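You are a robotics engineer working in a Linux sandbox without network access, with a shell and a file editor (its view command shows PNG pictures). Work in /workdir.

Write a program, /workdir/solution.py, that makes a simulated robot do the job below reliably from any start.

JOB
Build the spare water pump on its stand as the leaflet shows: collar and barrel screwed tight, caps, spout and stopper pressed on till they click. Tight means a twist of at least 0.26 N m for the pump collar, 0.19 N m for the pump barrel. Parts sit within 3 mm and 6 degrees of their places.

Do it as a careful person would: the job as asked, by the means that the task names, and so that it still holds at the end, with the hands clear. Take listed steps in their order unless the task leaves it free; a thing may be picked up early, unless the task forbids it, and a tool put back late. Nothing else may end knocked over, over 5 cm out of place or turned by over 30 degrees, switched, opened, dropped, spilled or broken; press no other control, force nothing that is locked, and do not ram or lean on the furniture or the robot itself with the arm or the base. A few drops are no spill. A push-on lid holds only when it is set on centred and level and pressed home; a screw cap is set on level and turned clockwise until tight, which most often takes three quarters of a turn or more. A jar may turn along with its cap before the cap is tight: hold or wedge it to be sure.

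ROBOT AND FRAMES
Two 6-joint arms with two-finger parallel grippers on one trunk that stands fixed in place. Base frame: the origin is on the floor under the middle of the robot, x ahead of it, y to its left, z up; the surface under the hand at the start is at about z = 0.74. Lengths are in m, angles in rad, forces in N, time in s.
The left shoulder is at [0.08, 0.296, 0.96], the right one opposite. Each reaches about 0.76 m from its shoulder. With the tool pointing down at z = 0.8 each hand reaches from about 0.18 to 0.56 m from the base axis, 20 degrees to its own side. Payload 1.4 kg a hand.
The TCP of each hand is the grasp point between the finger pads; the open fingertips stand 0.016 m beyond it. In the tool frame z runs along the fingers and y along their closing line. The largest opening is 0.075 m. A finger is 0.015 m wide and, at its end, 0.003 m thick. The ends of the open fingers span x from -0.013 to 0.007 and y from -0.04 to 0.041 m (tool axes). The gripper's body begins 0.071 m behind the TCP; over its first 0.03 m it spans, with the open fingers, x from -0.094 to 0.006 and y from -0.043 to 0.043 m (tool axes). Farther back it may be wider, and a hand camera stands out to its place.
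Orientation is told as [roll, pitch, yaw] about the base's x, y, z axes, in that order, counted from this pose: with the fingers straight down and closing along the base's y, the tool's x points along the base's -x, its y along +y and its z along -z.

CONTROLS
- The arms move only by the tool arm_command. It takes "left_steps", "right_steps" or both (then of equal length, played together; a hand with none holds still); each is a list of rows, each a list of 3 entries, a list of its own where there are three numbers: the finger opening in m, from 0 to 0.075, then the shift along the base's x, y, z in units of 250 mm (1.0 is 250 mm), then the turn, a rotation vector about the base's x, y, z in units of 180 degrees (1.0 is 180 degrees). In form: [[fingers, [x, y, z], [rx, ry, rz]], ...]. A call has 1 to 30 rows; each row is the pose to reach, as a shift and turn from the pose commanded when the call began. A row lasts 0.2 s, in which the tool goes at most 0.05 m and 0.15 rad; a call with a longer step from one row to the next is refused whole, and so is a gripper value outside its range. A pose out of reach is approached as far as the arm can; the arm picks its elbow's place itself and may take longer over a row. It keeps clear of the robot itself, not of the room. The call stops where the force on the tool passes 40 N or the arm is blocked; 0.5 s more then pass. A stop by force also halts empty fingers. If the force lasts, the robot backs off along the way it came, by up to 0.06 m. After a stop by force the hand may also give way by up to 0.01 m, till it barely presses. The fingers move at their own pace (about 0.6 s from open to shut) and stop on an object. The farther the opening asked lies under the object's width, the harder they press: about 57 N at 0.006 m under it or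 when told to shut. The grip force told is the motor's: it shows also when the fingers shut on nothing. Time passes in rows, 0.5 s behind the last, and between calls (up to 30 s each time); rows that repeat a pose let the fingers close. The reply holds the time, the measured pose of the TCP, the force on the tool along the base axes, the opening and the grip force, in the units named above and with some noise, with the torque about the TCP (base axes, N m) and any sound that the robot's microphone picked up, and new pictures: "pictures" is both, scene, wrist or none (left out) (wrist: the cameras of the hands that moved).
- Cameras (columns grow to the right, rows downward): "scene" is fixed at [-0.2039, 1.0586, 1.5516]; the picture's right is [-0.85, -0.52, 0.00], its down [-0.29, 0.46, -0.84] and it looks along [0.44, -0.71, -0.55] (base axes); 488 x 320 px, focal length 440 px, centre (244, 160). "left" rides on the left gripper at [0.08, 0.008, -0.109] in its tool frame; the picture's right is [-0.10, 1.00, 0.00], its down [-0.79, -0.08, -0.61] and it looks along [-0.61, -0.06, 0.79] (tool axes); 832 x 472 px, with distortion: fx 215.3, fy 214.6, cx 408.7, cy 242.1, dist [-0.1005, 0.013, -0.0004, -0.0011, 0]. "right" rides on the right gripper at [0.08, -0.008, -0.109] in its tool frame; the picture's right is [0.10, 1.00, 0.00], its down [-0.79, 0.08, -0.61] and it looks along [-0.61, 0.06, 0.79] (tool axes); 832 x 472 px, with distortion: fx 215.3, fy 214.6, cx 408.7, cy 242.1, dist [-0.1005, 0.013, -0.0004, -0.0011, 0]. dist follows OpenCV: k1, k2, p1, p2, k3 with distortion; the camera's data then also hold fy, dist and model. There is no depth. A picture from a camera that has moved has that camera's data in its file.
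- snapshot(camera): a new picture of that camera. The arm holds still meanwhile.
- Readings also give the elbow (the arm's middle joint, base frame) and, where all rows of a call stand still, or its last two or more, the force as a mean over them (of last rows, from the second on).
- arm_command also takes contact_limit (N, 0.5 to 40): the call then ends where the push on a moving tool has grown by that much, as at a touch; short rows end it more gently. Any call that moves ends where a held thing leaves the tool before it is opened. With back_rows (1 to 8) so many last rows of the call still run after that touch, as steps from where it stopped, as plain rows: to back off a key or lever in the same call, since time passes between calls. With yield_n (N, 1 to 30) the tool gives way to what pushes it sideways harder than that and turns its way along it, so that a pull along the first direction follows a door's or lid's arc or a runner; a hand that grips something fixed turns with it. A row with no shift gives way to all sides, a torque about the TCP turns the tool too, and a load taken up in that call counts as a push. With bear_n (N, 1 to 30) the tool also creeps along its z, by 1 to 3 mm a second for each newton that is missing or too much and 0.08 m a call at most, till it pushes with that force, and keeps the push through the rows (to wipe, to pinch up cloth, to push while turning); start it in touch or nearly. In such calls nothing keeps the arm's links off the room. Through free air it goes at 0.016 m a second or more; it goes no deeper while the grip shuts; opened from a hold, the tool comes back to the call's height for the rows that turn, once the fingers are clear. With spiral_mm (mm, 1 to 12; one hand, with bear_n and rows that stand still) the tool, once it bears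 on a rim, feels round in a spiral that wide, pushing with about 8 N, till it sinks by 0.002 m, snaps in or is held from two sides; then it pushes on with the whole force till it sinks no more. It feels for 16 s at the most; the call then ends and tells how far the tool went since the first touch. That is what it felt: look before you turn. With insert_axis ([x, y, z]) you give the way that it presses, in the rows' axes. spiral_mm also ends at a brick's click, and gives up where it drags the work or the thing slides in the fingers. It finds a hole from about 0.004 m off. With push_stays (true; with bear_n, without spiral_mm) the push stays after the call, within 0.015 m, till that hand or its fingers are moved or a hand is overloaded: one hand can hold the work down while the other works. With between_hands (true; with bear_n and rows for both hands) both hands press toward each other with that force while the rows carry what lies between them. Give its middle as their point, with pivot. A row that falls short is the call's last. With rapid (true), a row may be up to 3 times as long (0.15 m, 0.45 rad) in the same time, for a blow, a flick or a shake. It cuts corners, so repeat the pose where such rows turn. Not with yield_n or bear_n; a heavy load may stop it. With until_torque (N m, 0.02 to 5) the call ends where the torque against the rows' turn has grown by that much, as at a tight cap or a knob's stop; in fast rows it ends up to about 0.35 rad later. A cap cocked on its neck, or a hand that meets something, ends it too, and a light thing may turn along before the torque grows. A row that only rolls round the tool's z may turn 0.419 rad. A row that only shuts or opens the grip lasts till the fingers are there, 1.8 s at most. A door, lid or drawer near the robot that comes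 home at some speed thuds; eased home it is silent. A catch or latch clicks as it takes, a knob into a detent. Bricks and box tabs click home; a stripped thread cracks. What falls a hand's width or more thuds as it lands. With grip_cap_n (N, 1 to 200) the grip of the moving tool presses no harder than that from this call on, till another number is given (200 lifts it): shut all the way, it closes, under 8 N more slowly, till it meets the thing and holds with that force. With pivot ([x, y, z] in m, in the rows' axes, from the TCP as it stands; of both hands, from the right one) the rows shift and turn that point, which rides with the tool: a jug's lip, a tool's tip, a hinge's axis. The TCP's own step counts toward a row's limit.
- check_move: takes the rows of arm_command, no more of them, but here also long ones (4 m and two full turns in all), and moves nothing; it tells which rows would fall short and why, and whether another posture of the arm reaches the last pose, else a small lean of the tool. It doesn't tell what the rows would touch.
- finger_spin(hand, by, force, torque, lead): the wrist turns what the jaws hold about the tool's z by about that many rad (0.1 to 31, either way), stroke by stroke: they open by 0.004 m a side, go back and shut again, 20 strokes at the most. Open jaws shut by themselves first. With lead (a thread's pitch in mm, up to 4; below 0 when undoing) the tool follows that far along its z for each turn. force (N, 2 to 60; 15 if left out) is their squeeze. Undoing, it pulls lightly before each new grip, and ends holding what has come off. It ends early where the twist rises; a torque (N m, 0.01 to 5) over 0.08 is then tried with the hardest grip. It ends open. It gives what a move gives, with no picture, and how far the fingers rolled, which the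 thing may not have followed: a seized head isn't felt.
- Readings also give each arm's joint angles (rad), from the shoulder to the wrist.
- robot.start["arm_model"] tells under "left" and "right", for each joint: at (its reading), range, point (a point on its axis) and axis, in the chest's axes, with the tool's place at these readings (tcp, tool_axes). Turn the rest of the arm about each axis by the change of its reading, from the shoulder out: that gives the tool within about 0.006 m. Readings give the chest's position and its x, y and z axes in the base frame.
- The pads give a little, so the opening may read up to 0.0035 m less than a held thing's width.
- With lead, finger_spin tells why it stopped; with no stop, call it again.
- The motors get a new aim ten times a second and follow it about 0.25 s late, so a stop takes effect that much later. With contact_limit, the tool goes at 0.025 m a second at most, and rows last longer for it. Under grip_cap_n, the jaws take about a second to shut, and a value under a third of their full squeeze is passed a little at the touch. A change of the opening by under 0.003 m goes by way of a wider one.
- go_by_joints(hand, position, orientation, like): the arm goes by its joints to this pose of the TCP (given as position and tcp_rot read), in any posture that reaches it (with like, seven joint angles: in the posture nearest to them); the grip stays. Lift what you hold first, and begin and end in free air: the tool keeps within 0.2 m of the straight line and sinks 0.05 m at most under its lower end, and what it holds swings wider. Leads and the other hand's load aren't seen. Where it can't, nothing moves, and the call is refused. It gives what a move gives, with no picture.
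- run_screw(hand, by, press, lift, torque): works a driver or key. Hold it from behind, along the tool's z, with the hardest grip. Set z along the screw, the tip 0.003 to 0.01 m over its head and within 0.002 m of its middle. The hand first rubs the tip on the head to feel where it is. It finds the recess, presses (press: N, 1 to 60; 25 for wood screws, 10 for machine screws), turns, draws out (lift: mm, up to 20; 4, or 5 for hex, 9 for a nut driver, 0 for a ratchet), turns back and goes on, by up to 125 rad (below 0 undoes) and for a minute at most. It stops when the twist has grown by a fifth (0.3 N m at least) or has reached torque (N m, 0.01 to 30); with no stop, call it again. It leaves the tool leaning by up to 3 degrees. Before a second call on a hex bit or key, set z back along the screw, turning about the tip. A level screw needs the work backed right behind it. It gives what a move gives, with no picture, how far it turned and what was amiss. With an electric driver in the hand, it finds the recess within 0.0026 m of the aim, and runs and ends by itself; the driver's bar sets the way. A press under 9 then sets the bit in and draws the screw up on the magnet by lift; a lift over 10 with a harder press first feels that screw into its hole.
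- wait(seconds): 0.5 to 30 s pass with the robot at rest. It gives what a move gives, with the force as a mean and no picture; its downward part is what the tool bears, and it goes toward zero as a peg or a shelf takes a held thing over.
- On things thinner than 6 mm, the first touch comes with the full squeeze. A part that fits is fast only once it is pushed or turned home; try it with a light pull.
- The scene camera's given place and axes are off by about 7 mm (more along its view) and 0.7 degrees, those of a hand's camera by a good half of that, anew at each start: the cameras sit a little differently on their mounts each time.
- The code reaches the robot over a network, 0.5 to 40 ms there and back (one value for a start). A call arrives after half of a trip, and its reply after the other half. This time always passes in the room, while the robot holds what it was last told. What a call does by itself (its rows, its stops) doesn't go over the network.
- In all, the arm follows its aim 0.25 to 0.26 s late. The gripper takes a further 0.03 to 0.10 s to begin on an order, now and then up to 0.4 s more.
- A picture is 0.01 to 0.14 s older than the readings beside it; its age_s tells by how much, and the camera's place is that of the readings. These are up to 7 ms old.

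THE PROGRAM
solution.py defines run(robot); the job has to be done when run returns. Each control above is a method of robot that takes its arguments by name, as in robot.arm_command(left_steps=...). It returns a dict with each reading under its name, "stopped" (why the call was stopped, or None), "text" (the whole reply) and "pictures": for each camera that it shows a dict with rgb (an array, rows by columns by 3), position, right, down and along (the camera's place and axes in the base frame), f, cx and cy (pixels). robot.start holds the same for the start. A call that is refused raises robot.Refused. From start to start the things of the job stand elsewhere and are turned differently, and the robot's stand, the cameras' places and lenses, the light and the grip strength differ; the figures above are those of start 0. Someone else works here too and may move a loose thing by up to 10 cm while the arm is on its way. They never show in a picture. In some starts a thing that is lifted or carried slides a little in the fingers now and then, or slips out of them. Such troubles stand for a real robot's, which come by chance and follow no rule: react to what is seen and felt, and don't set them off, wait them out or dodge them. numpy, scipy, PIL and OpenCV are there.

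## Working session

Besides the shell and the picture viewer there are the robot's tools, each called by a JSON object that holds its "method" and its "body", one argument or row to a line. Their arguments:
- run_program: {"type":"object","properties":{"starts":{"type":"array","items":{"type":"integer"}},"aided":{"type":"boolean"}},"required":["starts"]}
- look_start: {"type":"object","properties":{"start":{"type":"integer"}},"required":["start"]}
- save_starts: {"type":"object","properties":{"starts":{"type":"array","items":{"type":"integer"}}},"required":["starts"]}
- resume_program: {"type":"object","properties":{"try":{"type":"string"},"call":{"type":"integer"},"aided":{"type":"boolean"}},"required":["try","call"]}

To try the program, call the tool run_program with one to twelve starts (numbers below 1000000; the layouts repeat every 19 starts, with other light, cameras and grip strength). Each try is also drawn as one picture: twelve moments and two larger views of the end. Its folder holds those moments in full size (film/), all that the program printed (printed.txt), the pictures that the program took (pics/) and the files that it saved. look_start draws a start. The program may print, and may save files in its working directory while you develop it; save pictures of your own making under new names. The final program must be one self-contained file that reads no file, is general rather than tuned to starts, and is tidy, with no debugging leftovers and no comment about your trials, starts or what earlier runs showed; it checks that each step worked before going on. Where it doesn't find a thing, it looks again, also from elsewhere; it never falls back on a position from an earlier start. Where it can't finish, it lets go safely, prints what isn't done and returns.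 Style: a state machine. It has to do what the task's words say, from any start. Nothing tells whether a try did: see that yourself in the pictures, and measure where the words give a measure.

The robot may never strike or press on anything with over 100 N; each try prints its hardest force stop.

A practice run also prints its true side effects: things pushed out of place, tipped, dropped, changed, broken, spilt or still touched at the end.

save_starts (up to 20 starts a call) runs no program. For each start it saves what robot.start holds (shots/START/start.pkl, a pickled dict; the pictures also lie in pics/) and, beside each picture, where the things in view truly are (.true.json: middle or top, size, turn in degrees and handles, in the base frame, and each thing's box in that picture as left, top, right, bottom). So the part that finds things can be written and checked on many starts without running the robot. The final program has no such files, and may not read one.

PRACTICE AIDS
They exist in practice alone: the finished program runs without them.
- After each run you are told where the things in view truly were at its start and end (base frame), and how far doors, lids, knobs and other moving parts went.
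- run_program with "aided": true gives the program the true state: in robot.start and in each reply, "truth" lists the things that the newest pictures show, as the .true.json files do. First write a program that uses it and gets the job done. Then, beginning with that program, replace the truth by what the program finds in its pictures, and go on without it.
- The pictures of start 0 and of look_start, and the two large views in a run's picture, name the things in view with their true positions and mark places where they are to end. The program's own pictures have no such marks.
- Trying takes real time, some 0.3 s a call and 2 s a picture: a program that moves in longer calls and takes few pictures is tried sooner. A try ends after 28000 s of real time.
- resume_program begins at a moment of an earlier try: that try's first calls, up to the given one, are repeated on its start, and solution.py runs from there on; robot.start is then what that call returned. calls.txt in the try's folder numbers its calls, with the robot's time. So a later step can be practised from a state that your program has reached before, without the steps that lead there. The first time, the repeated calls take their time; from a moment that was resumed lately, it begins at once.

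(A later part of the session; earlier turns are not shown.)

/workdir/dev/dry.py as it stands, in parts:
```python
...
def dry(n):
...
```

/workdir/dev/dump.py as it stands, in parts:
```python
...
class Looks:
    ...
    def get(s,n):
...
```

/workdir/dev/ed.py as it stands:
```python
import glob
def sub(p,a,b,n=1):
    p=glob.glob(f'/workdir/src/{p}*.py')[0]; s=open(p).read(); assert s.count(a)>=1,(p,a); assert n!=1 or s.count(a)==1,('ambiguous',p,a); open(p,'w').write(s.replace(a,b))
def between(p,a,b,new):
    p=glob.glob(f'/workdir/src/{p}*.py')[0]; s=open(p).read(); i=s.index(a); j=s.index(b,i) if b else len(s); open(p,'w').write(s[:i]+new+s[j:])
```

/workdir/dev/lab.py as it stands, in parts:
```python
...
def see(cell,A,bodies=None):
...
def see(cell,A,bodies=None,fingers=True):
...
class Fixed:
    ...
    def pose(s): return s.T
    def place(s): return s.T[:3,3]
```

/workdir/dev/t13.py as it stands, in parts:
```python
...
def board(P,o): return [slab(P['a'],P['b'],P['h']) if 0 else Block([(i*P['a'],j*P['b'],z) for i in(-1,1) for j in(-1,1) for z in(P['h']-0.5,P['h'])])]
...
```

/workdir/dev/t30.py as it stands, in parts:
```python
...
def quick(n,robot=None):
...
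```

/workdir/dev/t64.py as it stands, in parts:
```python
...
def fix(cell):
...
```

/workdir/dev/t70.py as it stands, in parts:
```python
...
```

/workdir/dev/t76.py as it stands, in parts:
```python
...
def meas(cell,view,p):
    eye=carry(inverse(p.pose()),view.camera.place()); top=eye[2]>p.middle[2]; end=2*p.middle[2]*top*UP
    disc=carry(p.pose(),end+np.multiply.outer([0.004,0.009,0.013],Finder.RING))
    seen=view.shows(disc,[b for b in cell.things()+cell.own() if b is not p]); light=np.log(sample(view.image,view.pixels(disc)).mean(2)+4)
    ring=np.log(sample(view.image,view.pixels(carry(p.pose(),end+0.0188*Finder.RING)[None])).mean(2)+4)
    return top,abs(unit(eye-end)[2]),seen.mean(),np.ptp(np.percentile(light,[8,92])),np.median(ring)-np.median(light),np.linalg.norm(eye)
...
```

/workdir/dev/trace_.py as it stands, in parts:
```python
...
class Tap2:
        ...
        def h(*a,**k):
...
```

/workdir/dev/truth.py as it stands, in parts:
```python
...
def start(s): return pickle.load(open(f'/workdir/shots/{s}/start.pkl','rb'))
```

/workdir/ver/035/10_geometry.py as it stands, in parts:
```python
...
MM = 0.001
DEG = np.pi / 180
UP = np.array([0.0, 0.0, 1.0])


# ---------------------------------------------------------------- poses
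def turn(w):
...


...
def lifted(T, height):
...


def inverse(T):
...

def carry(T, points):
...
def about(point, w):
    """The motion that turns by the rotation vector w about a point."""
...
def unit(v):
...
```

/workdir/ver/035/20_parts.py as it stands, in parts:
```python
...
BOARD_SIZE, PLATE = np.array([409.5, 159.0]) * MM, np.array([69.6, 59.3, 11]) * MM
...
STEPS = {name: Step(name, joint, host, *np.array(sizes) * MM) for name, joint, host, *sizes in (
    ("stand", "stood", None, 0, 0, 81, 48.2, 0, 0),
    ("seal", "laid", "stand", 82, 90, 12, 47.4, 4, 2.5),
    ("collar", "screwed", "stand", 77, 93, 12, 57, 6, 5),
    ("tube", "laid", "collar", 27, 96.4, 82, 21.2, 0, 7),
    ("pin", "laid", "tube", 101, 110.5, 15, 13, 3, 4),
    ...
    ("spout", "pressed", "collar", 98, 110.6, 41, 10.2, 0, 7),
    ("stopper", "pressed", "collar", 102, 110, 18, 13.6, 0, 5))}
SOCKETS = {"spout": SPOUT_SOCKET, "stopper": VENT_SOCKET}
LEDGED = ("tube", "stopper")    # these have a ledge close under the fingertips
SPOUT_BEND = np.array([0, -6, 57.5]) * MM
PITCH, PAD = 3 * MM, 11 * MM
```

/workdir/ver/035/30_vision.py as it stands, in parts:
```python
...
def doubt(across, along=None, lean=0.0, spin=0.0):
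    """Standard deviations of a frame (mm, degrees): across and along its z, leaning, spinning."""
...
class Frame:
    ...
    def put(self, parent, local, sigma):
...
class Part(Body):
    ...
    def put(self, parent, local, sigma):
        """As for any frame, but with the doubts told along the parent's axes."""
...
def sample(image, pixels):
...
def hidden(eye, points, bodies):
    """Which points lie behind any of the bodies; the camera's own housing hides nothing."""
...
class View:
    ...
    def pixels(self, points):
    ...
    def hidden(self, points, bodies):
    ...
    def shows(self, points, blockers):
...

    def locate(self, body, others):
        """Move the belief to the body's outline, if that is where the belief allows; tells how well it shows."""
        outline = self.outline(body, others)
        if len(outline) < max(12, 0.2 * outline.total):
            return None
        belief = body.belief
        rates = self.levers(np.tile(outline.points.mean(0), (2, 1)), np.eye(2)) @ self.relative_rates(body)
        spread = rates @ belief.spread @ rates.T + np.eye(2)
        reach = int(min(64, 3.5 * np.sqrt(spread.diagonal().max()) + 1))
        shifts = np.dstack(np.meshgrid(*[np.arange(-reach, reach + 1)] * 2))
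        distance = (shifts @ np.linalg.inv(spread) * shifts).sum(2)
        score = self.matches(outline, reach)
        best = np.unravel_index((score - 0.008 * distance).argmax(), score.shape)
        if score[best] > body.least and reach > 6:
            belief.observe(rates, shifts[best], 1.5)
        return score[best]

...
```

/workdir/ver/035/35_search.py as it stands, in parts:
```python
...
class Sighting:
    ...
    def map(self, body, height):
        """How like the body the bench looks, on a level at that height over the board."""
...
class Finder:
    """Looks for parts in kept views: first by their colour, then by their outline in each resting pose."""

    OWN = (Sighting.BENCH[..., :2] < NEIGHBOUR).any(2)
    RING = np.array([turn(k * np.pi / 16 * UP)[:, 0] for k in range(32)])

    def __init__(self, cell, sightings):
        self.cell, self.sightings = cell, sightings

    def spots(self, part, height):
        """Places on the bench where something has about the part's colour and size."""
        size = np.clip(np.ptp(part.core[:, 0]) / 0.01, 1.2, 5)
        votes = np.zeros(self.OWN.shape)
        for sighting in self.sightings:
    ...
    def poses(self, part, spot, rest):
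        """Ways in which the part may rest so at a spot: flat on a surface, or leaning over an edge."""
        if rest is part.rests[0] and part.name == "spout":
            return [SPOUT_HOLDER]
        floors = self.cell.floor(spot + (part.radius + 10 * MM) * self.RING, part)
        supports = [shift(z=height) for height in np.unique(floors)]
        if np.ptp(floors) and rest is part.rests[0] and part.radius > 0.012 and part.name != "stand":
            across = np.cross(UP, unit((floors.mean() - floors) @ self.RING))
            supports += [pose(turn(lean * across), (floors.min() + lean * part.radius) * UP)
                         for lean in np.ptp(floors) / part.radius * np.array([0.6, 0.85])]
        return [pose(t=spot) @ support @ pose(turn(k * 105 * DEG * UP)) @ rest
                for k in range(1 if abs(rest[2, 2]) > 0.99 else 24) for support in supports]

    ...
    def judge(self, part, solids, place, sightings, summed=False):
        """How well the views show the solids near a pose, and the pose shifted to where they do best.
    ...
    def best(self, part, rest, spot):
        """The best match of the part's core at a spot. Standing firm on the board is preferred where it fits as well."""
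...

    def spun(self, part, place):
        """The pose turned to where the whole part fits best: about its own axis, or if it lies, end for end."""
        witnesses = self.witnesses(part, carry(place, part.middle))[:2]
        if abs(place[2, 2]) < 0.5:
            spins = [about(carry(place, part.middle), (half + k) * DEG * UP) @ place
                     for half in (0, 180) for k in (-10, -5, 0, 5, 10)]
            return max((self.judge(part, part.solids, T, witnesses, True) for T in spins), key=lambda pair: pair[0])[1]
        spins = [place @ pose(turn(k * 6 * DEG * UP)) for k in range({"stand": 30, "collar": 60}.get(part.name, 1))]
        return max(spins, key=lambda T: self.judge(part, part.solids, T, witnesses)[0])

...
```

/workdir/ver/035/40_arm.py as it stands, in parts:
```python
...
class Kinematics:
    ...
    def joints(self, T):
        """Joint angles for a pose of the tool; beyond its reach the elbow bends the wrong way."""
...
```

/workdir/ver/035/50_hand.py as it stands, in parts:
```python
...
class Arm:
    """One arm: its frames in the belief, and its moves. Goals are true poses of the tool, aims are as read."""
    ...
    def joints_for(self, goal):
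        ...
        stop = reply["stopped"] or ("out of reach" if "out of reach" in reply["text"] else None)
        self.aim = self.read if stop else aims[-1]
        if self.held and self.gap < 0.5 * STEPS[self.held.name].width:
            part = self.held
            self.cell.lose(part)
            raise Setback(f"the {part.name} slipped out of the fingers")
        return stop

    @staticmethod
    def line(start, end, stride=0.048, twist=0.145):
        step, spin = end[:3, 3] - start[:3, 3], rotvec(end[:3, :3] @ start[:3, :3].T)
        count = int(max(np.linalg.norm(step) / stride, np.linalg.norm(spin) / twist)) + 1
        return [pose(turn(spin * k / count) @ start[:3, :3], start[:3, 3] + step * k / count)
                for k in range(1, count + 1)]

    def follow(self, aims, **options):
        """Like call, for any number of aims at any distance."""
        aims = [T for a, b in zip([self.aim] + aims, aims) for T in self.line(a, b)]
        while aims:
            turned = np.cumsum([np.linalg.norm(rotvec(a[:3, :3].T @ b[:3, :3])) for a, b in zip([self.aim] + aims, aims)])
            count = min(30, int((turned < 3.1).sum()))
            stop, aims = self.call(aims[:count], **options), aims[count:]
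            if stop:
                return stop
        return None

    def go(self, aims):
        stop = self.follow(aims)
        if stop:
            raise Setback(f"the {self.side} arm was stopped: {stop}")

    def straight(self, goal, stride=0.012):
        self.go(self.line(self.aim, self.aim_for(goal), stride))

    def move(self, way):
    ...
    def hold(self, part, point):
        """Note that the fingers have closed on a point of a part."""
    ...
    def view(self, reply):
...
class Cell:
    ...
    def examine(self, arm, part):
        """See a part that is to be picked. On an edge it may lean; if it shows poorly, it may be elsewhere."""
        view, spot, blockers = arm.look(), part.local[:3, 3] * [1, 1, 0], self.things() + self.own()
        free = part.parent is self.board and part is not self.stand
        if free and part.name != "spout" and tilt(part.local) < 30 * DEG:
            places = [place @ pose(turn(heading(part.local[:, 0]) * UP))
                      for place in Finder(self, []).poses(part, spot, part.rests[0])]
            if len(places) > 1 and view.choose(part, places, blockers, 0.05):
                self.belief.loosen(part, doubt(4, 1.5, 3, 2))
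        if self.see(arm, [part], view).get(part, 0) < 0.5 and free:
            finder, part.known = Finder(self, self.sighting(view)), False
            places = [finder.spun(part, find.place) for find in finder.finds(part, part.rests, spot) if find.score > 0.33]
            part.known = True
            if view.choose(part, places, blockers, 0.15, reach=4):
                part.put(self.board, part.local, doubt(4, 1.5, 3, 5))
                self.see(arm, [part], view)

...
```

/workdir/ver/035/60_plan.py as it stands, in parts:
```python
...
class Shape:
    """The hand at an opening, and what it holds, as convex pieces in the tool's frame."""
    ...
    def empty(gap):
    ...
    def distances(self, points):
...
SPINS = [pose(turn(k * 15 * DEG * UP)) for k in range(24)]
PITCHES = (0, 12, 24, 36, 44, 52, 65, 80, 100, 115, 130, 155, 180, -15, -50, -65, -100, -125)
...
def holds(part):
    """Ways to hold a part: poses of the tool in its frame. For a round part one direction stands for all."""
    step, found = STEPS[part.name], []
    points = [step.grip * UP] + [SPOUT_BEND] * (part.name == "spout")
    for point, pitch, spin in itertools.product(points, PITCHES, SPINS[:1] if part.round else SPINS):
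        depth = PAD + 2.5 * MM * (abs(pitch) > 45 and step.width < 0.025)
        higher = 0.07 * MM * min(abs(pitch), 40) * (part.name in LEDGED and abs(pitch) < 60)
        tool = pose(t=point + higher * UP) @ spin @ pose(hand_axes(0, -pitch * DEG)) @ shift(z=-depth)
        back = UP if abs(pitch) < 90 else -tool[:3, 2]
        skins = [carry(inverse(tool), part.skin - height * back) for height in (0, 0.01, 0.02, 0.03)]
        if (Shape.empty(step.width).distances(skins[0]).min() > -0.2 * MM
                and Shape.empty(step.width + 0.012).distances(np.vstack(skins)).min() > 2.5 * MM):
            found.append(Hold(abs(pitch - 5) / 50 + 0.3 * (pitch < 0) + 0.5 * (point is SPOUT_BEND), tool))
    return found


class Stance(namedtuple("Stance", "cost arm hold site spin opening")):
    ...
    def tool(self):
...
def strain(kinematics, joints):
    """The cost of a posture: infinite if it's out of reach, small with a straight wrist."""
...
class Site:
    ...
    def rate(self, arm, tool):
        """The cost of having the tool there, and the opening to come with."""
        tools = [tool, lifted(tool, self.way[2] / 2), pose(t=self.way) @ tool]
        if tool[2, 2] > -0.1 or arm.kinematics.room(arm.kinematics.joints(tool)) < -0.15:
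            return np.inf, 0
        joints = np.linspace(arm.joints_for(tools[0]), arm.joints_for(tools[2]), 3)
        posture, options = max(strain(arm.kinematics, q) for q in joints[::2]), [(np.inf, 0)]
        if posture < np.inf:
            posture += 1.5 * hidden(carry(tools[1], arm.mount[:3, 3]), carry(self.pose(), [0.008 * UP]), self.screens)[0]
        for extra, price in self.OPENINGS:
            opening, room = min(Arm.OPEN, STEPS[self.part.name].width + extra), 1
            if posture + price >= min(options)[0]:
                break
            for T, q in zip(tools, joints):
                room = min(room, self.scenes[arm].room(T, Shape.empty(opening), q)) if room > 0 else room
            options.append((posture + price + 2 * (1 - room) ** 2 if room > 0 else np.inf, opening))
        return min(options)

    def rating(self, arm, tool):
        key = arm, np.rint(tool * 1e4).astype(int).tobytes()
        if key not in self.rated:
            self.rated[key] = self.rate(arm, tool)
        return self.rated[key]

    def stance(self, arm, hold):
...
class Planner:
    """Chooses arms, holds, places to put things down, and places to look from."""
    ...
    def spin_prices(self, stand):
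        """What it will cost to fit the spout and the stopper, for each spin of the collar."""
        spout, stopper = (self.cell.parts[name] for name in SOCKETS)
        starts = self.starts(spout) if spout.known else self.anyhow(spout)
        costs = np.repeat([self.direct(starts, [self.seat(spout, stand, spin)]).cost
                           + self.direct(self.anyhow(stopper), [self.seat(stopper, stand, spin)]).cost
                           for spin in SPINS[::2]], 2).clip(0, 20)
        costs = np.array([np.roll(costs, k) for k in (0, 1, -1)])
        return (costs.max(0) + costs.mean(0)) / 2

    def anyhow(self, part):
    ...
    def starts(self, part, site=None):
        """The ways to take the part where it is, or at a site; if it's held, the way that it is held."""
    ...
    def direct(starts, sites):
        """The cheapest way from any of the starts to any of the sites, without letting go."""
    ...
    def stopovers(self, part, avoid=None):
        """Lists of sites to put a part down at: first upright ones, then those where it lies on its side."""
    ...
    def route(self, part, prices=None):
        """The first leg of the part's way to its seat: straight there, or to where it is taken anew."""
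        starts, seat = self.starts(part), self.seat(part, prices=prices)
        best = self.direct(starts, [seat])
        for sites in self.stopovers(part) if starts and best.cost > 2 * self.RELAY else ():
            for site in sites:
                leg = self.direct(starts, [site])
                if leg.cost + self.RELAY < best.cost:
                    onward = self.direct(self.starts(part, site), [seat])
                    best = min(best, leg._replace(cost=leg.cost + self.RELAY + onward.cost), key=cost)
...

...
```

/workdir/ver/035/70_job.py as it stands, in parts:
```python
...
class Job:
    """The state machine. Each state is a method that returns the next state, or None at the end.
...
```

```bash
cd /workdir/dev; cat > e38.py <<'EOF'
from ed import *
sub('20','("stopper", "pressed", "collar", 102, 110, 18, 13.6, 0, 5)','("stopper", "pressed", "collar", 102, 110, 19, 13.6, 0, 5)')
sub('20','SPOUT_BEND =','PLAIN = ("pin", "spring", "bellows")    # the outline of these is the same end for end\nSPOUT_BEND =')
between('60','''        posture, options = max(strain''','''    def rating(''','''        posture, options = max(strain(arm.kinematics, q) for q in joints[::2]), [(np.inf, 0)]
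        if posture == np.inf:
            return np.inf, 0
        posture += 1.5 * hidden(carry(tools[1], arm.mount[:3, 3]), carry(self.pose(), [0.008 * UP]), self.screens)[0]
        scene, width = self.scenes[arm], STEPS[self.part.name].width
        shut = scene.room(tool, Shape.empty(width), joints[0])
        for extra, price in self.OPENINGS:
            opening, room = min(Arm.OPEN, width + extra), shut
            if posture + price >= min(options)[0]:
                break
            for T, q in zip(tools, joints):
                room = min(room, scene.room(T, Shape.empty(opening), q)) if room > 0 else room
            options.append((posture + price + 2 * (1 - room) ** 2 if room > 0 else np.inf, opening))
        return min(options)

''')
between('35','''    def spun(self''','''        spins = [place @ pose(turn(k * 6''','''    @staticmethod
    def fall(part, middle):
        """The way that a part has toppled: as it lay before, away from where it stood, or else off the board."""
        if abs(part.local[2, 2]) < 0.5:
            return part.local[:2, 2]
        moved = (middle - part.local[:3, 3])[:2]
        if 0.015 < np.linalg.norm(moved) < 0.15:
            return moved
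        return middle[:2] - np.clip(middle[:2], -0.8 * BOARD_SIZE, 0.8 * BOARD_SIZE)

    def spun(self, part, place):
        """The pose turned to where the whole part fits best: about its own axis, or if it lies, end for end."""
        middle = carry(place, part.middle)
        witnesses = self.witnesses(part, middle)[:2]
        if abs(place[2, 2]) < 0.5:
            halves = [180 * (place[:2, 2] @ self.fall(part, middle) < 0)] if part.name in PLAIN else [0, 180]
            spins = [about(middle, (half + k) * DEG * UP) @ place for half in halves for k in (-10, -5, 0, 5, 10)]
            return max((self.judge(part, part.solids, T, witnesses, True) for T in spins), key=lambda pair: pair[0])[1]
''')
sub('50','''                self.see(arm, [part], view)

    def inspect(''','''                self.see(arm, [part], view)
        if part.name == "bellows" and free and view.upturned(part, blockers):
            part.put(self.board, part.local @ about(part.middle, (np.pi, 0, 0)), doubt(1.5, 0.5, 0.5, 3))

    def inspect(''')
sub('30','''    def locate(self, body''','''    def upturned(self, body, others):
        """Whether a body with an open foot is the other way round: the opening shows dark inside a bright rim."""
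        eye = carry(inverse(body.pose()), self.camera.place())
        top = eye[2] > body.middle[2]
        end = 2 * top * body.middle
        rings = carry(body.pose(), end + np.multiply.outer([0.2, 0.45, 0.65, 0.935], body.radius * RING))
        if abs(unit(eye - end)[2]) < 0.4 or self.shows(rings, set(others) - {body}).mean() < 0.7:
            return False
        light = np.log(sample(self.image, self.pixels(rings)).mean(2) + 4)
        contrast = np.median(light[-1]) - np.median(light[:-1])
        return contrast > 0.3 if top else contrast < 0.1

    def locate(self, body''')
sub('35','''    RING = np.array([turn(k * np.pi / 16 * UP)[:, 0] for k in range(32)])
''','')
sub('35','self.RING','RING',0); sub('60','Finder.RING','RING')
sub('10','UP = np.array([0.0, 0.0, 1.0])\n','UP = np.array([0.0, 0.0, 1.0])\nRING = np.array([(np.cos(a), np.sin(a), 0) for a in np.arange(32) * np.pi / 16])\n')
EOF
python e38.py; cat lab.py | head -60; cat t30.py; cat t64.py | head -30
```

```text
import glob,pickle,sys,time
for _f in sorted(glob.glob('/workdir/src/*.py')): exec(compile(open(_f).read(),_f,'exec'))
np.set_printoptions(precision=4,suppress=True,linewidth=200)
NAMES={'pump stand':'stand','neck seal':'seal','dip tube':'tube','valve pin':'pin','coil spring':'spring','pump bellows':'bellows','pump plunger':'plunger','pump collar':'collar','valve cap':'valve cap','pump barrel':'barrel','push cap':'push cap','vent stopper':'stopper','pump board':'board','pump spout':'spout'}
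def true_poses(truth):
    OFF={'collar':shift(0,0.0016,0),'spout':shift(0,0.0343,0)}
    return {NAMES[t['name']]:pose(turn([0,0,t['yaw']*DEG]),[*t['centre'][:2],t['foot_top_z'][0]])@OFF.get(NAMES[t['name']],np.eye(4)) for t in truth if t['name'] in NAMES}
class Fake:
    def __init__(s,start): s.start=start
def load_start(n): return pickle.load(open(f'/workdir/shots/{n}/start.pkl','rb'))
def draw(view,bodies,others=None,scale=3,gain=1.5,box=None):
    im=np.clip(view.image*float(gain),0,255).astype(np.uint8)
    O=[view.outline(b,others or bodies) for b in bodies]
    if box is None: box=(0,0,im.shape[1],im.shape[0])
    x0,y0,x1,y1=map(int,box)
    im=cv2.warpAffine(im,np.array([[scale,0,(0.5-x0)*scale-0.5],[0,scale,(0.5-y0)*scale-0.5]],float),(int((x1-x0)*scale),int((y1-y0)*scale)),flags=cv2.INTER_CUBIC)
    for o in O:
        for p in o.pixels:
            q=((p-[x0,y0]+0.5)*scale-0.5)
            cv2.circle(im,(int(q[0]*16),int(q[1]*16)),12,(255,0,255),-1,cv2.LINE_AA,4)
    return im
def crop(view,body,bodies,size=300,half=None,gain=1.5):
    c=carry(body.pose(),body.middle);p=view.pixels(c);half=int(half or 1.15*body.size*view.focal[0]/np.linalg.norm(c-view.camera.place())+4)
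    p=np.rint(p)
    return cv2.resize(draw(view,bodies,scale=size/2/half,box=(p[0]-half,p[1]-half,p[0]+half,p[1]+half),gain=gain),(size,size))
def sheet(ims,n,path='/workdir/v/a.png'):
    ims=list(ims)
    while len(ims)%n: ims.append(ims[0]*0)
    cv2.imwrite(path,np.vstack([np.hstack(ims[i:i+n]) for i in range(0,len(ims),n)])[...,::-1])
def see(cell,A,bodies=None):
    v=A.look(); B=[b for b in cell.parts.values() if b.known]
    vis=[b for b in sorted(bodies or B,key=lambda b:-b.size) if v.covers(b.place()) and (bodies or v.pixels(b.place())[1]<215)]
    ok=[b for b in vis if v.locate(b,B)]
    v.agreed=v.fit(ok,B) if ok else {}
    return v
def aided(robot):
    cell=Cell(robot); TP=true_poses(robot.start['truth'])
    for n,b in cell.parts.items():
        if n in TP: b.put(None,TP[n],doubt(0.4,0.3,0.05,0.5)); b.known=True
    B=[b for b in cell.parts.values() if b.known]
    for A in cell.arms.values():
        v=View(robot.start['pictures'][A.side],A.camera)
        vis=[b for b in sorted(B,key=lambda b:-b.size) if v.covers(b.place()) and v.pixels(b.place())[1]<215]
        ok=[b for b in vis if v.locate(b,B)]
        if ok: v.fit(ok,B)
    return cell
def at(x,y,z,yaw=0,pitch=0,roll=0): return pose(hand_axes(yaw,pitch,roll),[x,y,z])
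def bearing(A,p): return heading(np.array(p[:2])-A.kinematics.base[:2])
def facing(A,p,z,dyaw=0,pitch=0): return at(p[0],p[1],z,bearing(A,p)+dyaw,pitch)
def up(T,h): return shift(z=h)@T
def best_yaw(cell,A,b,z,pitch=0,half=0.03,span=1.6):
    p=b.place(); best=None
    for d in np.arange(-span,span+0.01,0.2):
        T=facing(A,p,z,d,pitch)
        if min(A.kinematics.room(T),A.kinematics.room(up(T,0.06)))<0.05: continue
        pts=carry(T,[(x,s*(half+0.004),0) for x in(-0.04,-0.02,0,0.006) for s in(-1,1)])
        c=min([np.linalg.norm(pts[:,:2]-o.place()[:2],axis=1).min()-o.size*0.75 for o in cell.parts.values() if o is not b and o.known])
        sc=min(c,0.015)-0.003*abs(d)
        if best is None or sc>best[0]: best=(sc,d)
    return facing(A,p,z,best[1],pitch)
from lab import *
def quick(n,robot=None):
    st=pickle.load(open(f'/workdir/ck/stock{n}.pkl','rb'))
    cell=Cell(robot(st['start']) if robot else Fake(st['start'])); cell.board.local=st['board']; cell.leaflet.local=st['leaflet']; cell.leaflet.known=cell.holders.known=True
    for k,T in st['parts'].items(): cell.parts[k].local=T; cell.parts[k].known=True
    for a,v in zip(cell.arms,st['err']):
        a.error.values=v; a.moved_to(a.kinematics.forward(a.home)); a.aim=a.read
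    return cell
def pitch(h): return round(float(np.degrees(np.arcsin(np.clip(-h[2,0],-1,1)))))
def desc(leg): return 'NONE' if leg.cost==np.inf else '%s%d%s %.1f'%(leg.start.arm.side[0].upper(),pitch(leg.start.hold),'' if leg.end.site.seat else '>',leg.cost)
if __name__=='__main__':
  for n in map(int,sys.argv[1:]):
    cell=quick(n); P=Planner(cell); t=time.time()
    if n==0: print({k:(len(holds(p)),sorted({pitch(h.tool) for h in holds(p)})) for k,p in cell.parts.items()}, time.time()-t)
    t=time.time(); pr=P.spin_prices(cell.stand.pose())
    print(n,P.reaches(cell.stand.local[:3,3]).round(2),pr[::2].round(1),'t %.1f'%(time.time()-t),flush=True)
from dump import *
def fix(cell):
    for a in cell.arms: a.camera.__class__=Camera
    if not hasattr(cell,'platform'): cell.platform=Body(cell.belief,'platform',PLATFORM,DARK)
    for b in cell.belief.members:
        if isinstance(b,Body): b.scaling=0
if __name__=='__main__':
  res=[]
  for run in sys.argv[1:]:
    L=Looks(run)
    for n in L.calls():
        cell,arm,a=L.get(n); fix(cell); foc=a[0] if a else ()
        foc=list(foc) if isinstance(foc,(list,tuple)) else [foc]
        if not set(foc)&set(cell.pump()): continue
        view=arm.look(); B=cell.things()+cell.own(); t=time.time()
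        view.drift(cell.pump(),B); d0=view.dbg; t=time.time()-t
        ang=n*2.4; inj=0.009*np.array([np.cos(ang),np.sin(ang),0])
        cell.stand.local=inverse(cell.board.pose())@pose(t=-inj)@cell.stand.pose()@pose(turn(4*DEG*UP))
        view.drift(cell.pump(),B); d1=view.dbg
        res.append((run[-2:],n,L.D[n][0],len(cell.pump()),d0[0],d0[1],d0[2],1000*np.linalg.norm(d0[3]),d1[1],d1[2],1000*np.linalg.norm(d1[3]-inj),t))
  pickle.dump(res,open('/tmp/t64_%s.pkl'%sys.argv[1],'wb'))
```

```bash
cd /workdir/dev; cat > t77.py <<'EOF'
from t70 import *
for f in sorted(glob.glob('/workdir/ck/looks_0*')):
    run=f.split('looks_')[1][:-4]; L=Looks(run); n=0; ns=[]; on=False
    for l in open(f'/workdir/runs/{run}/tap.txt'):
        if l[0].isdigit(): n=int(l.split()[0])
        elif l.startswith('## take'): on='bello' in l
        elif l.startswith('## see') and on and L.D.get(n,[0])[0] in('examine',): ns.append(n)
    s=''
    for n in ns[:5]:
        cell,arm,a=L.get(n); fix(cell); p=cell.parts['bellows']; b=p.local.copy(); cell.examine(arm,p)
        s+=' %d z%.1f %s'%(n,b[2,2],'FLIP' if b[:3,2]@p.local[:3,2]<0 else '-')
        if b[:3,2]@p.local[:3,2]>0:
            cell,arm,a=L.get(n); fix(cell); p=cell.parts['bellows']; p.local=p.local@about(p.middle,(np.pi,0,0)); b=p.local.copy(); cell.examine(arm,p)
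            s+='/inj:%s'%('ok' if b[:3,2]@p.local[:3,2]<0 else 'MISS')
    print(run[-2:],s,flush=True)
EOF
timeout 500 python t77.py; ls ../ck | grep looks | wc -l; ps aux | grep dump.py | head -2
```

```text
20  253 z1.0 -/inj:ok
23  269 z1.0 -/inj:ok
24  271 z1.0 -/inj:ok
26  279 z1.0 -/inj:ok
27  295 z1.0 -/inj:ok
28  336 z1.0 -/inj:ok
30  254 z1.0 -/inj:ok
32  275 z1.0 -/inj:ok
33  359 z1.0 -/inj:ok
35  282 z1.0 -/inj:ok
36  287 z1.0 -/inj:ok
37  306 z0.0 -/inj:ok 325 z0.0 -/inj:MISS
39  357 z1.0 -/inj:ok
40  297 z1.0 -/inj:ok
41  330 z1.0 -/inj:ok
42  287 z1.0 -/inj:ok
47  366 z1.0 -/inj:ok 464 z1.0 -/inj:ok
50  16 z1.0 -/inj:ok 18 z1.0 -/inj:ok 323 z1.0 -/inj:ok
51  285 z1.0 -/inj:ok
52  345 z1.0 -/inj:ok
55  293 z1.0 -/inj:ok
56  293 z-0.0 FLIP 392 z1.0 FLIP 483 z1.0 FLIP 559 z1.0 FLIP 640 z1.0 FLIP
22
agent    10887  0.0  0.0   4320  2640 ?        S    09:29   0:00 grep dump.py
```

```bash
cd /workdir/dev; kill 10519; cat > t78.py <<'EOF'
import dry,sys
from dry import *
q=dry.__globals__['quick']
def q2(n,R):
    cell=q(n,R); p=cell.parts[sys.argv[2]]; p.local=p.local@about(p.middle,(np.pi,0,0)); return cell
dry.__globals__['quick']=q2
dry(int(sys.argv[1]))
EOF
sed -i 's/^import dry,sys/import sys/' t78.py
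(python t78.py 0 bellows; python t78.py 5 bellows; python dry.py 1 3 5 7 9 11 13 15 17) > /tmp/dryA.txt 2>&1 &
python dry.py 16 17 4 6 > /tmp/dryB.txt 2>&1; cat /tmp/dryA.txt /tmp/dryB.txt
```

```text
0 seal:L0/18(0.1) >0.0 o26/95 colla:L0/18(0.2) >1.2 o32/79 tube:L12/18(0.2) >0.6 o26/108 pin:L0/18(0.1) >0.0 o26/79 valve:L12/18(0.2) >0.0 o26/78 sprin:L12/18(0.2) >0.0 o26/93 Setback: no way was found to move the bellows. Setback: 'Sim' object has no attribute 'snapshot'. Setback: 'Sim' object has no attribute 'snapshot'. Setback: 'Sim' object has no attribute 'snapshot'. Setback: 'Sim' object has no attribute 'snapshot'. Not done: bellows, plunger, barrel, push cap, spout, stopper. | strokes [6, 0] calls 153 rows 1792 pics 55 t 49
5 seal:L0/18(0.1) >0.0 o27/96 colla:L0/18(0.1) >0.9 o27/81 tube:L12/18(0.1) >0.6 o27/94 pin:L0/18(0.1) >0.0 o27/81 valve:L0/18(0.1) >0.0 o27/81 sprin:L12/18(0.1) >0.0 o27/95 Setback: no way was found to move the bellows. Setback: 'Sim' object has no attribute 'snapshot'. Setback: 'Sim' object has no attribute 'snapshot'. Setback: 'Sim' object has no attribute 'snapshot'. Setback: 'Sim' object has no attribute 'snapshot'. Not done: bellows, plunger, barrel, push cap, spout, stopper. | strokes [6, 0] calls 151 rows 1742 pics 55 t 37
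1 seal:L0/18(0.1) >0.0 o33/144 colla:L0/18(0.1) >0.9 o32/125 tube:L12/18(0.1) >0.6 o27/113 pin:L0/18(0.1) >0.0 o27/129 valve:L-15/18(0.7) >0.0 o27/103 sprin:L0/18(0.1) >0.0 o27/129 bello:L12/18(0.1) >0.0 o27/128 plung:R12/18(0.2) >0.0 o32/150 barre:R12/18(0.1) >0.1 o32/150 push :L0/18(0.1) >0.0 o27/144 spout:R12/18(0.7) >0.0 o32/149 stopp:L-15/18(0.8) >0.2 o26/81 The pump is built. | strokes [6, 6] calls 287 rows 3576 pics 110 t 132
3 SLIDE155 stand:L12/18(0.2) seal:L0/18(0.1) >0.0 o33/129 colla:L0/18(0.1) >0.9 o33/126 tube:L12/18(0.1) >0.6 o27/112 pin:R0/18(0.2) >0.0 o33/117 valve:L44/12(1.0) >0.0 o22/111 sprin:L12/18(0.2) >0.0 o26/112 bello:R12/18(0.1) >0.0 o27/75 plung:R12/18(0.1) >0.0 o27/75 barre:R24/18(0.5) >0.0 o27/90 push :R12/18(0.2) >0.0 o27/90 spout:R36/18(0.6) >0.0 o27/104 stopp:R12/18(0.2) >3.3 o27/121 The pump is built. | strokes [6, 6] calls 298 rows 3614 pics 112 t 112
16 seal:L0/18(0.1) >0.1 o32/88 colla:L12/18(0.2) >1.1 o32/117 tube:L24/18(0.4) >0.5 o32/101 pin:L24/18(0.4) >0.6 o26/116 valve:L12/18(0.1) >0.0 o26/102 sprin:L12/18(0.1) >0.0 o26/117 bello:L12/18(0.1) >0.0 o26/117 plung:R24/18(0.4) >0.0 o26/101 barre:R24/18(0.4) >0.0 o26/101 push :L12/18(0.2) >0.1 o26/87 spout:R12/18(0.6) >0.0 o26/101 stopp:R12/18(0.1) >3.4 o26/102 The pump is built. | strokes [6, 6] calls 283 rows 3530 pics 110 t 105
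17 SLIDE132 stand:R24/18(0.4) seal:L0/18(0.1) >0.2 o33/88 colla:L12/18(0.2) >1.1 o27/135 tube:L24/18(0.4) >0.5 o33/119 pin:L12/18(0.2) >0.2 o32/90 valve:L12/18(0.1) >0.0 o26/75 sprin:R12/18(0.1) >0.0 o26/98 bello:R12/18(0.2) >0.0 o26/98 plung:R12/18(0.1) >0.0 o26/98 barre:R36/18(0.6) >0.0 o26/97 push :R12/18(0.3) >0.0 o26/98 spout:R12/18(0.6) >0.0 o26/112 stopp:L44/18(0.8) >0.2 o26/104 The pump is built. | strokes [6, 6] calls 296 rows 3658 pics 112 t 91
4 SLIDE79 stand:R12/18(0.1) seal:L0/18(0.1) >0.0 o26/110 colla:L-15/12(1.0) >1.0 o27/95 tube:L12/18(0.2) >0.6 o26/94 pin:L0/18(0.1) >0.0 o32/129 valve:L0/18(0.1) >0.1 o32/114 sprin:L24/18(0.4) >0.0 o27/78 bello:R12/18(0.1) >0.0 o26/124 plung:R12/18(0.2) >0.0 o27/79 barre:R12/18(0.1) >0.0 o26/109 push :R12/18(0.2) >0.0 o26/109 spout:R12/18(0.6) >0.0 o26/94 stopp:R0/18(2.2) >1.9 o26/79 The pump is built. | strokes [6, 6] calls 297 rows 3657 pics 112 t 108
6 seal:L0/18(0.1) >0.0 o26/107 colla:L0/18(0.2) >1.2 o32/77 tube:L0/8(1.7) >1.2 o32/102 pin:L0/18(0.1) >0.1 o32/122 valve:L24/18(0.4) >0.0 o27/105 sprin:L24/18(0.6) >0.0 o27/90 bello:L24/18(0.4) >0.0 o27/90 plung:L12/18(0.2) >0.0 o27/91 barre:L-15/8(1.7) >0.3 o27/98 push :L12/18(0.2) >0.0 o26/91 spout:R24/18(0.9) >0.0 o26/111 stopp:L52/18(0.9) >0.3 o26/105 The pump is built. | strokes [6, 6] calls 286 rows 3484 pics 110 t 71
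```

```bash
cd /workdir/dev; cat > t79.py <<'EOF'
from t30 import *
cell=quick(0); P=Planner(cell); p=cell.parts['bellows']; p.local=p.local@about(p.middle,(np.pi,0,0))
print([np.round(np.degrees(np.arctan2(-h.tool[2,0],-h.tool[2,2]))) for h in holds(p)], [r[2,2] for r in p.rests])
st=P.starts(p); print([(s.arm.side,np.round(np.degrees(np.arctan2(-s.hold[2,0],-s.hold[2,2]))),round(s.cost,1)) for s in st])
seat=P.seat(p)
for sites in P.stopovers(p):
    print(len(sites))
    for s in sites[:30]:
        leg=P.direct(st,[s]); on=P.direct(P.starts(p,s),[seat]); print('%.1f/%.1f'%(leg.cost,on.cost),end=' ')
EOF
python t79.py; cat /tmp/dryA.txt | tail -n +5
```

```text
[np.float64(-0.0), np.float64(12.0), np.float64(24.0), np.float64(36.0), np.float64(44.0), np.float64(52.0), np.float64(65.0), np.float64(80.0), np.float64(100.0), np.float64(115.0), np.float64(130.0), np.float64(155.0), np.float64(180.0), np.float64(-15.0), np.float64(-50.0), np.float64(-65.0), np.float64(-100.0), np.float64(-125.0)] [np.float64(1.0), np.float64(-0.9999999999995), np.float64(6.123233995736766e-17)]
[('left', np.float64(155.0), np.float64(3.4)), ('left', np.float64(180.0), np.float64(3.6)), ('right', np.float64(180.0), np.float64(3.5))]
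6
inf/0.2 inf/0.2 inf/0.2 inf/0.3 inf/0.5 inf/0.2 24
inf/1.7 inf/1.6 inf/1.5 inf/1.5 inf/1.5 inf/inf inf/inf inf/inf inf/4.3 inf/2.8 inf/2.1 inf/1.3 inf/1.2 inf/inf inf/inf inf/inf inf/1.2 inf/2.7 inf/2.6 inf/1.4 inf/1.9 inf/inf inf/inf inf/3.8 5 seal:L0/18(0.1) >0.0 o27/96 colla:L0/18(0.1) >0.9 o27/81 tube:L12/18(0.1) >0.6 o27/94 pin:L0/18(0.1) >0.0 o27/81 valve:L0/18(0.1) >0.0 o27/81 sprin:L12/18(0.1) >0.0 o27/95 bello:L0/18(0.2) >0.1 o27/51 plung:L12/18(0.1) >0.0 o27/95 barre:L12/18(0.1) >0.0 o27/95 push :L12/18(0.2) >0.0 o27/80 spout:R36/18(0.7) >0.0 o26/92 stopp:R0/18(0.1) v stopp:L0/18(0.1) >1.5 o33/66 The pump is built. | strokes [6, 6] calls 291 rows 3469 pics 114 t 70
```

```bash
cd /workdir/dev; cat > e39.py <<'EOF'
from ed import *
between('60','''    points = [step.grip * UP] +''','''        depth = PAD''','''    by_foot = (2 * part.middle[2] - step.grip) * UP
    points = [step.grip * UP, by_foot] + [SPOUT_BEND] * (part.name == "spout")
    for point, pitch, spin in itertools.product(points, PITCHES, SPINS[:1] if part.round else SPINS):
        if point is by_foot and abs(pitch) < 90:
            continue
''')
sub('60','''        if (Shape.empty(step.width).distances(skins[0]).min() > -0.2 * MM
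''','''        if (-0.2 * MM < Shape.empty(step.width).distances(skins[0]).min() < (1.5 if point is by_foot else 5) * MM
''')
EOF
python e39.py; python t79.py; echo
cat > t80.py <<'EOF'
import sys
from dry import *
fit=Job.fit
def f(self):
    end=self.leg.end; p=end.site.part
    if p.name=='stopper':
        arm=end.arm; T=end.tool(); sc=end.site.scenes[arm]; q=arm.joints_for(T)
        print('shut',sc.room(T,Shape.empty(0.0136),q),'open',sc.room(T,Shape.empty(end.opening),q),end.opening,'strain',strain(arm.kinematics,q),'hid',hidden(carry(lifted(T,end.site.way[2]/2),arm.mount[:3,3]),carry(end.site.pose(),[0.008*UP]),end.site.screens),flush=True)
        for b in('collar','barrel','push cap','spout'):
            B=self.cell.parts[b]; pts=carry(inverse(T)@B.pose(),B.skin); print(b,1000*Shape.empty(0.0136).distances(pts).min(),1000*Shape.empty(end.opening).distances(pts).min())
        P=self.planner; seat=P.seat(p)
        for a in self.cell.arms: print(a.side,[(pitch(h.tool),round(seat.stance(a,h.tool).cost,1)) for h in holds(p)][:12])
    return fit(self)
Job.fit=f
dry(int(sys.argv[1]))
EOF
python t80.py 16; cat /tmp/dryA.txt | tail -n +6
```

```text
[np.float64(-0.0), np.float64(12.0), np.float64(24.0), np.float64(36.0), np.float64(44.0), np.float64(52.0), np.float64(65.0), np.float64(80.0), np.float64(100.0), np.float64(115.0), np.float64(130.0), np.float64(155.0), np.float64(180.0), np.float64(-15.0), np.float64(-50.0), np.float64(-65.0), np.float64(-100.0), np.float64(-125.0), np.float64(100.0), np.float64(115.0), np.float64(130.0), np.float64(155.0), np.float64(180.0), np.float64(-100.0), np.float64(-125.0)] [np.float64(1.0), np.float64(-0.9999999999995), np.float64(6.123233995736766e-17)]
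[('left', np.float64(155.0), np.float64(3.4)), ('left', np.float64(180.0), np.float64(3.6)), ('left', np.float64(155.0), np.float64(3.0)), ('left', np.float64(180.0), np.float64(3.5)), ('left', np.float64(-125.0), np.float64(4.0)), ('right', np.float64(180.0), np.float64(3.5)), ('right', np.float64(155.0), np.float64(4.2)), ('right', np.float64(180.0), np.float64(3.5)), ('right', np.float64(-125.0), np.float64(2.9))]
6
inf/0.2 inf/0.2 inf/0.2 inf/0.3 inf/0.5 inf/0.2 24
inf/1.7 inf/1.6 inf/1.5 inf/1.5 inf/1.5 inf/inf inf/inf inf/inf 3.3/4.3 inf/2.8 inf/2.1 inf/1.3 inf/1.2 inf/inf inf/inf inf/inf inf/1.2 inf/2.7 inf/2.6 inf/1.4 4.4/1.9 inf/inf inf/inf inf/3.8 
shut 0.025907962157428726 open 0.9734810639056874 0.031599999999999996 strain 0.012970170487178545 hid [ True]
collar 4.865015935926763 9.10441049375885
barrel 0.3777238864723278 3.8997728634044497
push cap 0.9346347762723399 3.2204431917170275
spout 32.591899955335364 32.591899955335364
left [(0, np.float64(1.7)), (12, np.float64(3.9)), (24, inf), (36, np.float64(1.1)), (44, np.float64(0.2)), (52, np.float64(0.2)), (65, np.float64(0.3)), (80, np.float64(0.4)), (80, inf), (65, inf), (50, inf), (25, inf)]
right [(0, inf), (12, np.float64(3.4)), (24, inf), (36, inf), (44, inf), (52, inf), (65, inf), (80, inf), (80, inf), (65, inf), (50, inf), (25, inf)]
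16 seal:L0/18(0.1) >0.1 o32/88 colla:L12/18(0.2) >1.1 o32/117 tube:L24/18(0.4) >0.5 o32/101 pin:L24/18(0.4) >0.6 o26/116 valve:L12/18(0.1) >0.0 o26/102 sprin:L12/18(0.1) >0.0 o26/117 bello:L12/18(0.1) >0.0 o26/117 plung:R24/18(0.4) >0.0 o26/101 barre:R24/18(0.4) >0.0 o26/101 push :L12/18(0.2) >0.1 o26/87 spout:R12/18(0.6) >0.0 o26/101 stopp:R12/18(0.1) >3.4 o26/102 The pump is built. | strokes [6, 6] calls 283 rows 3530 pics 110 t 101
7 seal:L0/18(0.1) >0.0 o27/110 colla:L0/18(0.1) >1.0 o33/129 tube:L12/18(0.1) >0.6 o27/94 pin:L0/18(0.1) >0.0 o27/80 valve:L0/18(0.1) >0.0 o22/110 sprin:L0/18(0.1) >0.0 o22/110 bello:L0/18(0.3) >0.0 o27/95 plung:L12/18(0.1) >0.0 o27/94 barre:R36/18(0.6) >0.0 o27/123 push :L12/18(0.2) >0.0 o27/94 spout:L12/18(0.7) >0.1 o27/78 stopp:R0/18(0.1) v stopp:L0/18(0.1) >1.5 o27/81 The pump is built. | strokes [6, 6] calls 296 rows 3595 pics 114 t 83
9 SLIDE39 stand:L12/18(0.1) seal:L0/18(1.0) >0.0 o27/95 colla:L0/18(0.1) >1.1 o27/110 tube:L36/18(0.6) >0.5 o33/93 pin:L0/18(0.2) >0.0 o27/95 valve:L0/18(0.2) >0.0 o27/125 sprin:L12/18(0.3) >0.0 o27/94 bello:L36/18(0.6) >0.0 o27/93 plung:R52/18(1.0) >0.0 o22/108 barre:L36/18(0.6) >0.0 o27/93 push :L12/18(0.2) >0.0 o27/94 spout:L36/18(0.7) >0.1 o27/92 stopp:L0/18(0.3) >1.7 o33/128 The pump is built. | strokes [6, 6] calls 291 rows 3541 pics 112 t 71
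```

```bash
cd /workdir/dev; pkill -f dry.py; cat > e40.py <<'EOF'
from ed import *
between('60','''        posture, options = max(strain''','''    def rating(''','''        price = max(strain(arm.kinematics, q) for q in joints[::2])
        scene, width, options = self.scenes[arm], STEPS[self.part.name].width, [(np.inf, 0)]
        shut = scene.room(tool, Shape.empty(width), joints[0]) if price < np.inf else 0
        if shut <= 0:
            return np.inf, 0
        unseen = hidden(carry(tools[1], arm.mount[:3, 3]), carry(self.pose(), [0.008 * UP]), self.screens)[0]
        price += 1.5 * unseen + 3 * self.seat * (1 - shut) ** 2
        for extra, surcharge in self.OPENINGS:
            opening, room = min(Arm.OPEN, width + extra), 1
            if price + surcharge >= min(options)[0]:
                break
            for T, q in zip(tools, joints):
                room = min(room, scene.room(T, Shape.empty(opening), q)) if room > 0 else room
            options.append((price + surcharge + 2 * (1 - room) ** 2 if room > 0 else np.inf, opening))
        return min(options)

''')
between('60','''        spout, stopper = (self.cell.parts''','''        costs = np.array([np.roll''','''        costs = np.zeros(len(SPINS))
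        for part in map(self.cell.parts.get, SOCKETS):
            starts = self.starts(part) if part.known else self.anyhow(part)
            if part.round:
                starts += [start._replace(cost=start.cost + self.RELAY) for start in self.anyhow(part)]
            costs += np.repeat([min(self.direct(starts, [self.seat(part, stand, spin)]).cost, 10)
                                for spin in SPINS[::2]], 2)
''')
sub('60','if starts and best.cost > 2 * self.RELAY else ()','if starts and best.cost > self.RELAY + 1.2 else ()')
EOF
python e40.py; grep -n "< 8" ../src/60_plan.py
(python dry.py 0 2 4 6 8 10 12 14 16 18; python t78.py 5 bellows) > /tmp/dryA.txt 2>&1 &
(python t78.py 0 bellows; python dry.py 1 3 5 7 9 11 13 15 17) > /tmp/dryB.txt 2>&1 &
sleep 570; cat /tmp/dryA.txt /tmp/dryB.txt
```

```text
383:        return self.reaches(stand.local[:3, 3]).min() < self.NEAR + 0.025 and self.spin_prices(stand.pose()).min() < 8
0 seal:L0/18(0.1) >0.0 o26/95 colla:L0/18(0.2) >2.3 o32/64 tube:L12/18(0.2) >0.6 o26/108 pin:L0/18(0.1) >0.0 o26/79 valve:L12/18(0.2) >0.0 o26/78 sprin:L12/18(0.2) >0.0 o26/93 bello:L12/18(0.1) >0.0 o26/93 plung:L12/18(0.1) >0.0 o26/93 barre:L12/18(0.1) >0.0 o26/93 push :L12/18(0.4) >0.0 o26/93 spout:R36/18(0.9) >0.0 o26/109 stopp:L-15/18(0.7) >0.5 o26/28 The pump is built. | strokes [6, 6] calls 282 rows 3400 pics 110 t 78
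2 seal:R-15/18(2.3) >0.4 o26/63 colla:R-15/18(0.9) >1.3 o33/101 tube:L12/18(0.1) >0.6 o33/100 pin:L0/18(0.1) >0.0 o26/71 valve:L12/18(0.1) >0.0 o27/100 sprin:L0/18(0.2) >0.2 o32/93 bello:R24/18(0.6) >0.0 o27/87 plung:R12/18(0.1) >0.0 o27/102 barre:R-15/18(0.7) >0.2 o27/63 push :L-15/18(0.7) >0.2 o26/74 spout:R12/18(0.7) >0.2 o33/107 stopp:L52/18(1.0) >0.1 o22/97 The pump is built. | strokes [6, 6] calls 287 rows 3573 pics 110 t 91
4 SLIDE79 stand:R12/18(0.1) seal:L0/18(0.1) >0.0 o26/110 colla:L-15/12(1.0) >2.5 o27/95 tube:L12/18(0.2) >0.6 o32/93 pin:L0/18(0.1) >0.0 o32/129 valve:L12/18(0.2) >0.0 o26/108 sprin:L24/18(0.4) >0.0 o27/78 bello:R12/18(0.1) >0.0 o26/124 plung:R12/18(0.2) >0.0 o27/79 barre:R12/18(0.1) >0.0 o26/109 push :R12/18(0.2) >0.0 o26/109 spout:R12/18(0.6) >0.1 o26/79 stopp:R-15/18(0.7) >2.4 o26/83 The pump is built. | strokes [6, 6] calls 305 rows 3776 pics 112 t 142
6 seal:L0/18(0.1) >0.0 o26/107 colla:L0/18(0.1) >2.0 o26/122 tube:L0/8(1.7) >1.2 o39/132 pin:L0/18(0.1) >0.1 o32/122 valve:L12/18(0.2) >0.0 o26/91 sprin:L24/18(0.6) >0.0 o27/90 bello:L24/18(0.4) >0.0 o27/90 plung:L12/18(0.2) >0.0 o27/91 barre:L-15/8(1.7) >0.3 o27/98 push :L12/18(0.2) >0.0 o26/91 spout:L24/18(1.0) >0.1 o26/104 stopp:R44/18(0.8) >0.1 o21/111 The pump is built. | strokes [6, 6] calls 285 rows 3504 pics 109 t 86
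8 seal:L0/18(0.1) v SLIDE80 stand:L0/18(0.1) seal:L0/18(0.6) >0.0 o27/96 colla:L0/18(0.2) >1.0 o33/141 tube:L12/18(0.1) >0.6 o26/110 pin:L24/18(0.4) >0.8 o26/79 valve:L12/18(0.1) >0.0 o26/95 sprin:L12/18(0.1) >0.0 o26/95 bello:L12/18(0.1) >0.0 o26/95 plung:R36/18(0.6) >0.0 o26/91 barre:L12/18(0.1) >0.0 o27/95 push :L12/18(0.2) >0.0 o27/80 spout:R36/18(0.7) >0.0 o27/91 stopp:L52/8(1.8) >0.3 o27/95 The pump is built. | strokes [6, 6] calls 311 rows 3695 pics 116 t 94
0 seal:L0/18(0.1) >0.0 o26/95 colla:L0/18(0.2) >2.3 o32/64 bello:R-55/18(2.9) v tube:L12/18(0.2) >0.6 o32/78 pin:L0/18(0.1) >0.0 o26/79 valve:L12/18(0.2) >0.0 o26/78 sprin:L12/18(0.2) >0.0 o26/93 bello:R-65/18(3.4) >0.9 o22/84 plung:L12/18(0.1) >0.0 o26/93 barre:L12/18(0.1) >0.0 o26/93 push :L12/18(0.4) >0.0 o26/93 spout:R36/18(0.9) >0.0 o26/109 stopp:L-15/18(0.7) >0.5 o26/28 The pump is built. | strokes [6, 6] calls 294 rows 3565 pics 114 t 89
1 seal:L0/18(0.1) >0.0 o33/144 colla:L0/18(0.1) >3.1 o32/125 tube:L12/18(0.1) >0.6 o27/113 pin:L0/18(0.1) >0.0 o27/129 valve:L-15/18(0.7) >0.0 o27/103 sprin:L0/18(0.1) >0.0 o27/129 bello:L12/18(0.1) >0.0 o27/128 plung:R12/18(0.2) >0.0 o32/150 barre:R12/18(0.1) >0.1 o32/150 push :L0/18(0.1) >0.0 o27/144 spout:R12/18(0.7) >0.0 o32/149 stopp:L-15/18(0.8) >0.3 o26/81 The pump is built. | strokes [6, 6] calls 287 rows 3576 pics 110 t 137
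3 SLIDE155 stand:L12/18(0.2) seal:L0/18(0.1) >0.0 o33/129 colla:L0/18(0.1) >1.2 o39/99 tube:L12/18(0.1) >0.6 o32/97 pin:R0/18(0.2) >0.0 o33/117 valve:L44/12(1.0) >0.0 o22/111 sprin:L12/18(0.2) >0.0 o26/112 bello:R12/18(0.1) >0.0 o27/75 plung:R12/18(0.1) >0.0 o27/75 barre:R24/18(0.5) >0.0 o27/90 push :R12/18(0.2) >0.0 o27/90 spout:R12/18(0.6) >0.1 o27/119 stopp:R-15/18(0.7) >0.9 o33/90 The pump is built. | strokes [6, 6] calls 295 rows 3640 pics 112 t 130
5 seal:L0/18(0.1) >0.0 o27/96 colla:L0/18(0.1) >1.9 o27/111 tube:L12/18(0.1) >0.6 o27/95 pin:L0/18(0.1) >0.0 o27/81 valve:L0/18(0.1) >0.0 o27/81 sprin:L12/18(0.1) >0.0 o27/95 bello:L0/18(0.2) >0.1 o27/51 plung:L12/18(0.1) >0.0 o27/95 barre:L12/18(0.1) >0.0 o27/95 push :L12/18(0.2) >0.0 o27/80 spout:L12/18(0.7) >0.1 o26/109 stopp:R44/18(0.8) >0.1 o27/107 The pump is built. | strokes [6, 6] calls 280 rows 3399 pics 110 t 66
7 seal:L0/18(0.1) >0.0 o27/110 colla:L0/18(0.1) >2.0 o27/35 tube:L12/18(0.1) >0.6 o27/109 pin:L0/18(0.2) >0.0 o27/80 valve:L0/18(0.1) >0.0 o27/95 sprin:L0/18(0.1) >0.0 o22/110 bello:L0/18(0.3) >0.0 o27/95 plung:L12/18(0.1) >0.0 o27/94 barre:R36/18(0.6) >0.0 o27/123 push :L12/18(0.2) >0.0 o27/94 spout:L12/18(0.7) >0.1 o27/131 stopp:R44/18(0.9) >0.0 o27/92 The pump is built. | strokes [6, 6] calls 282 rows 3418 pics 110 t 82
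```

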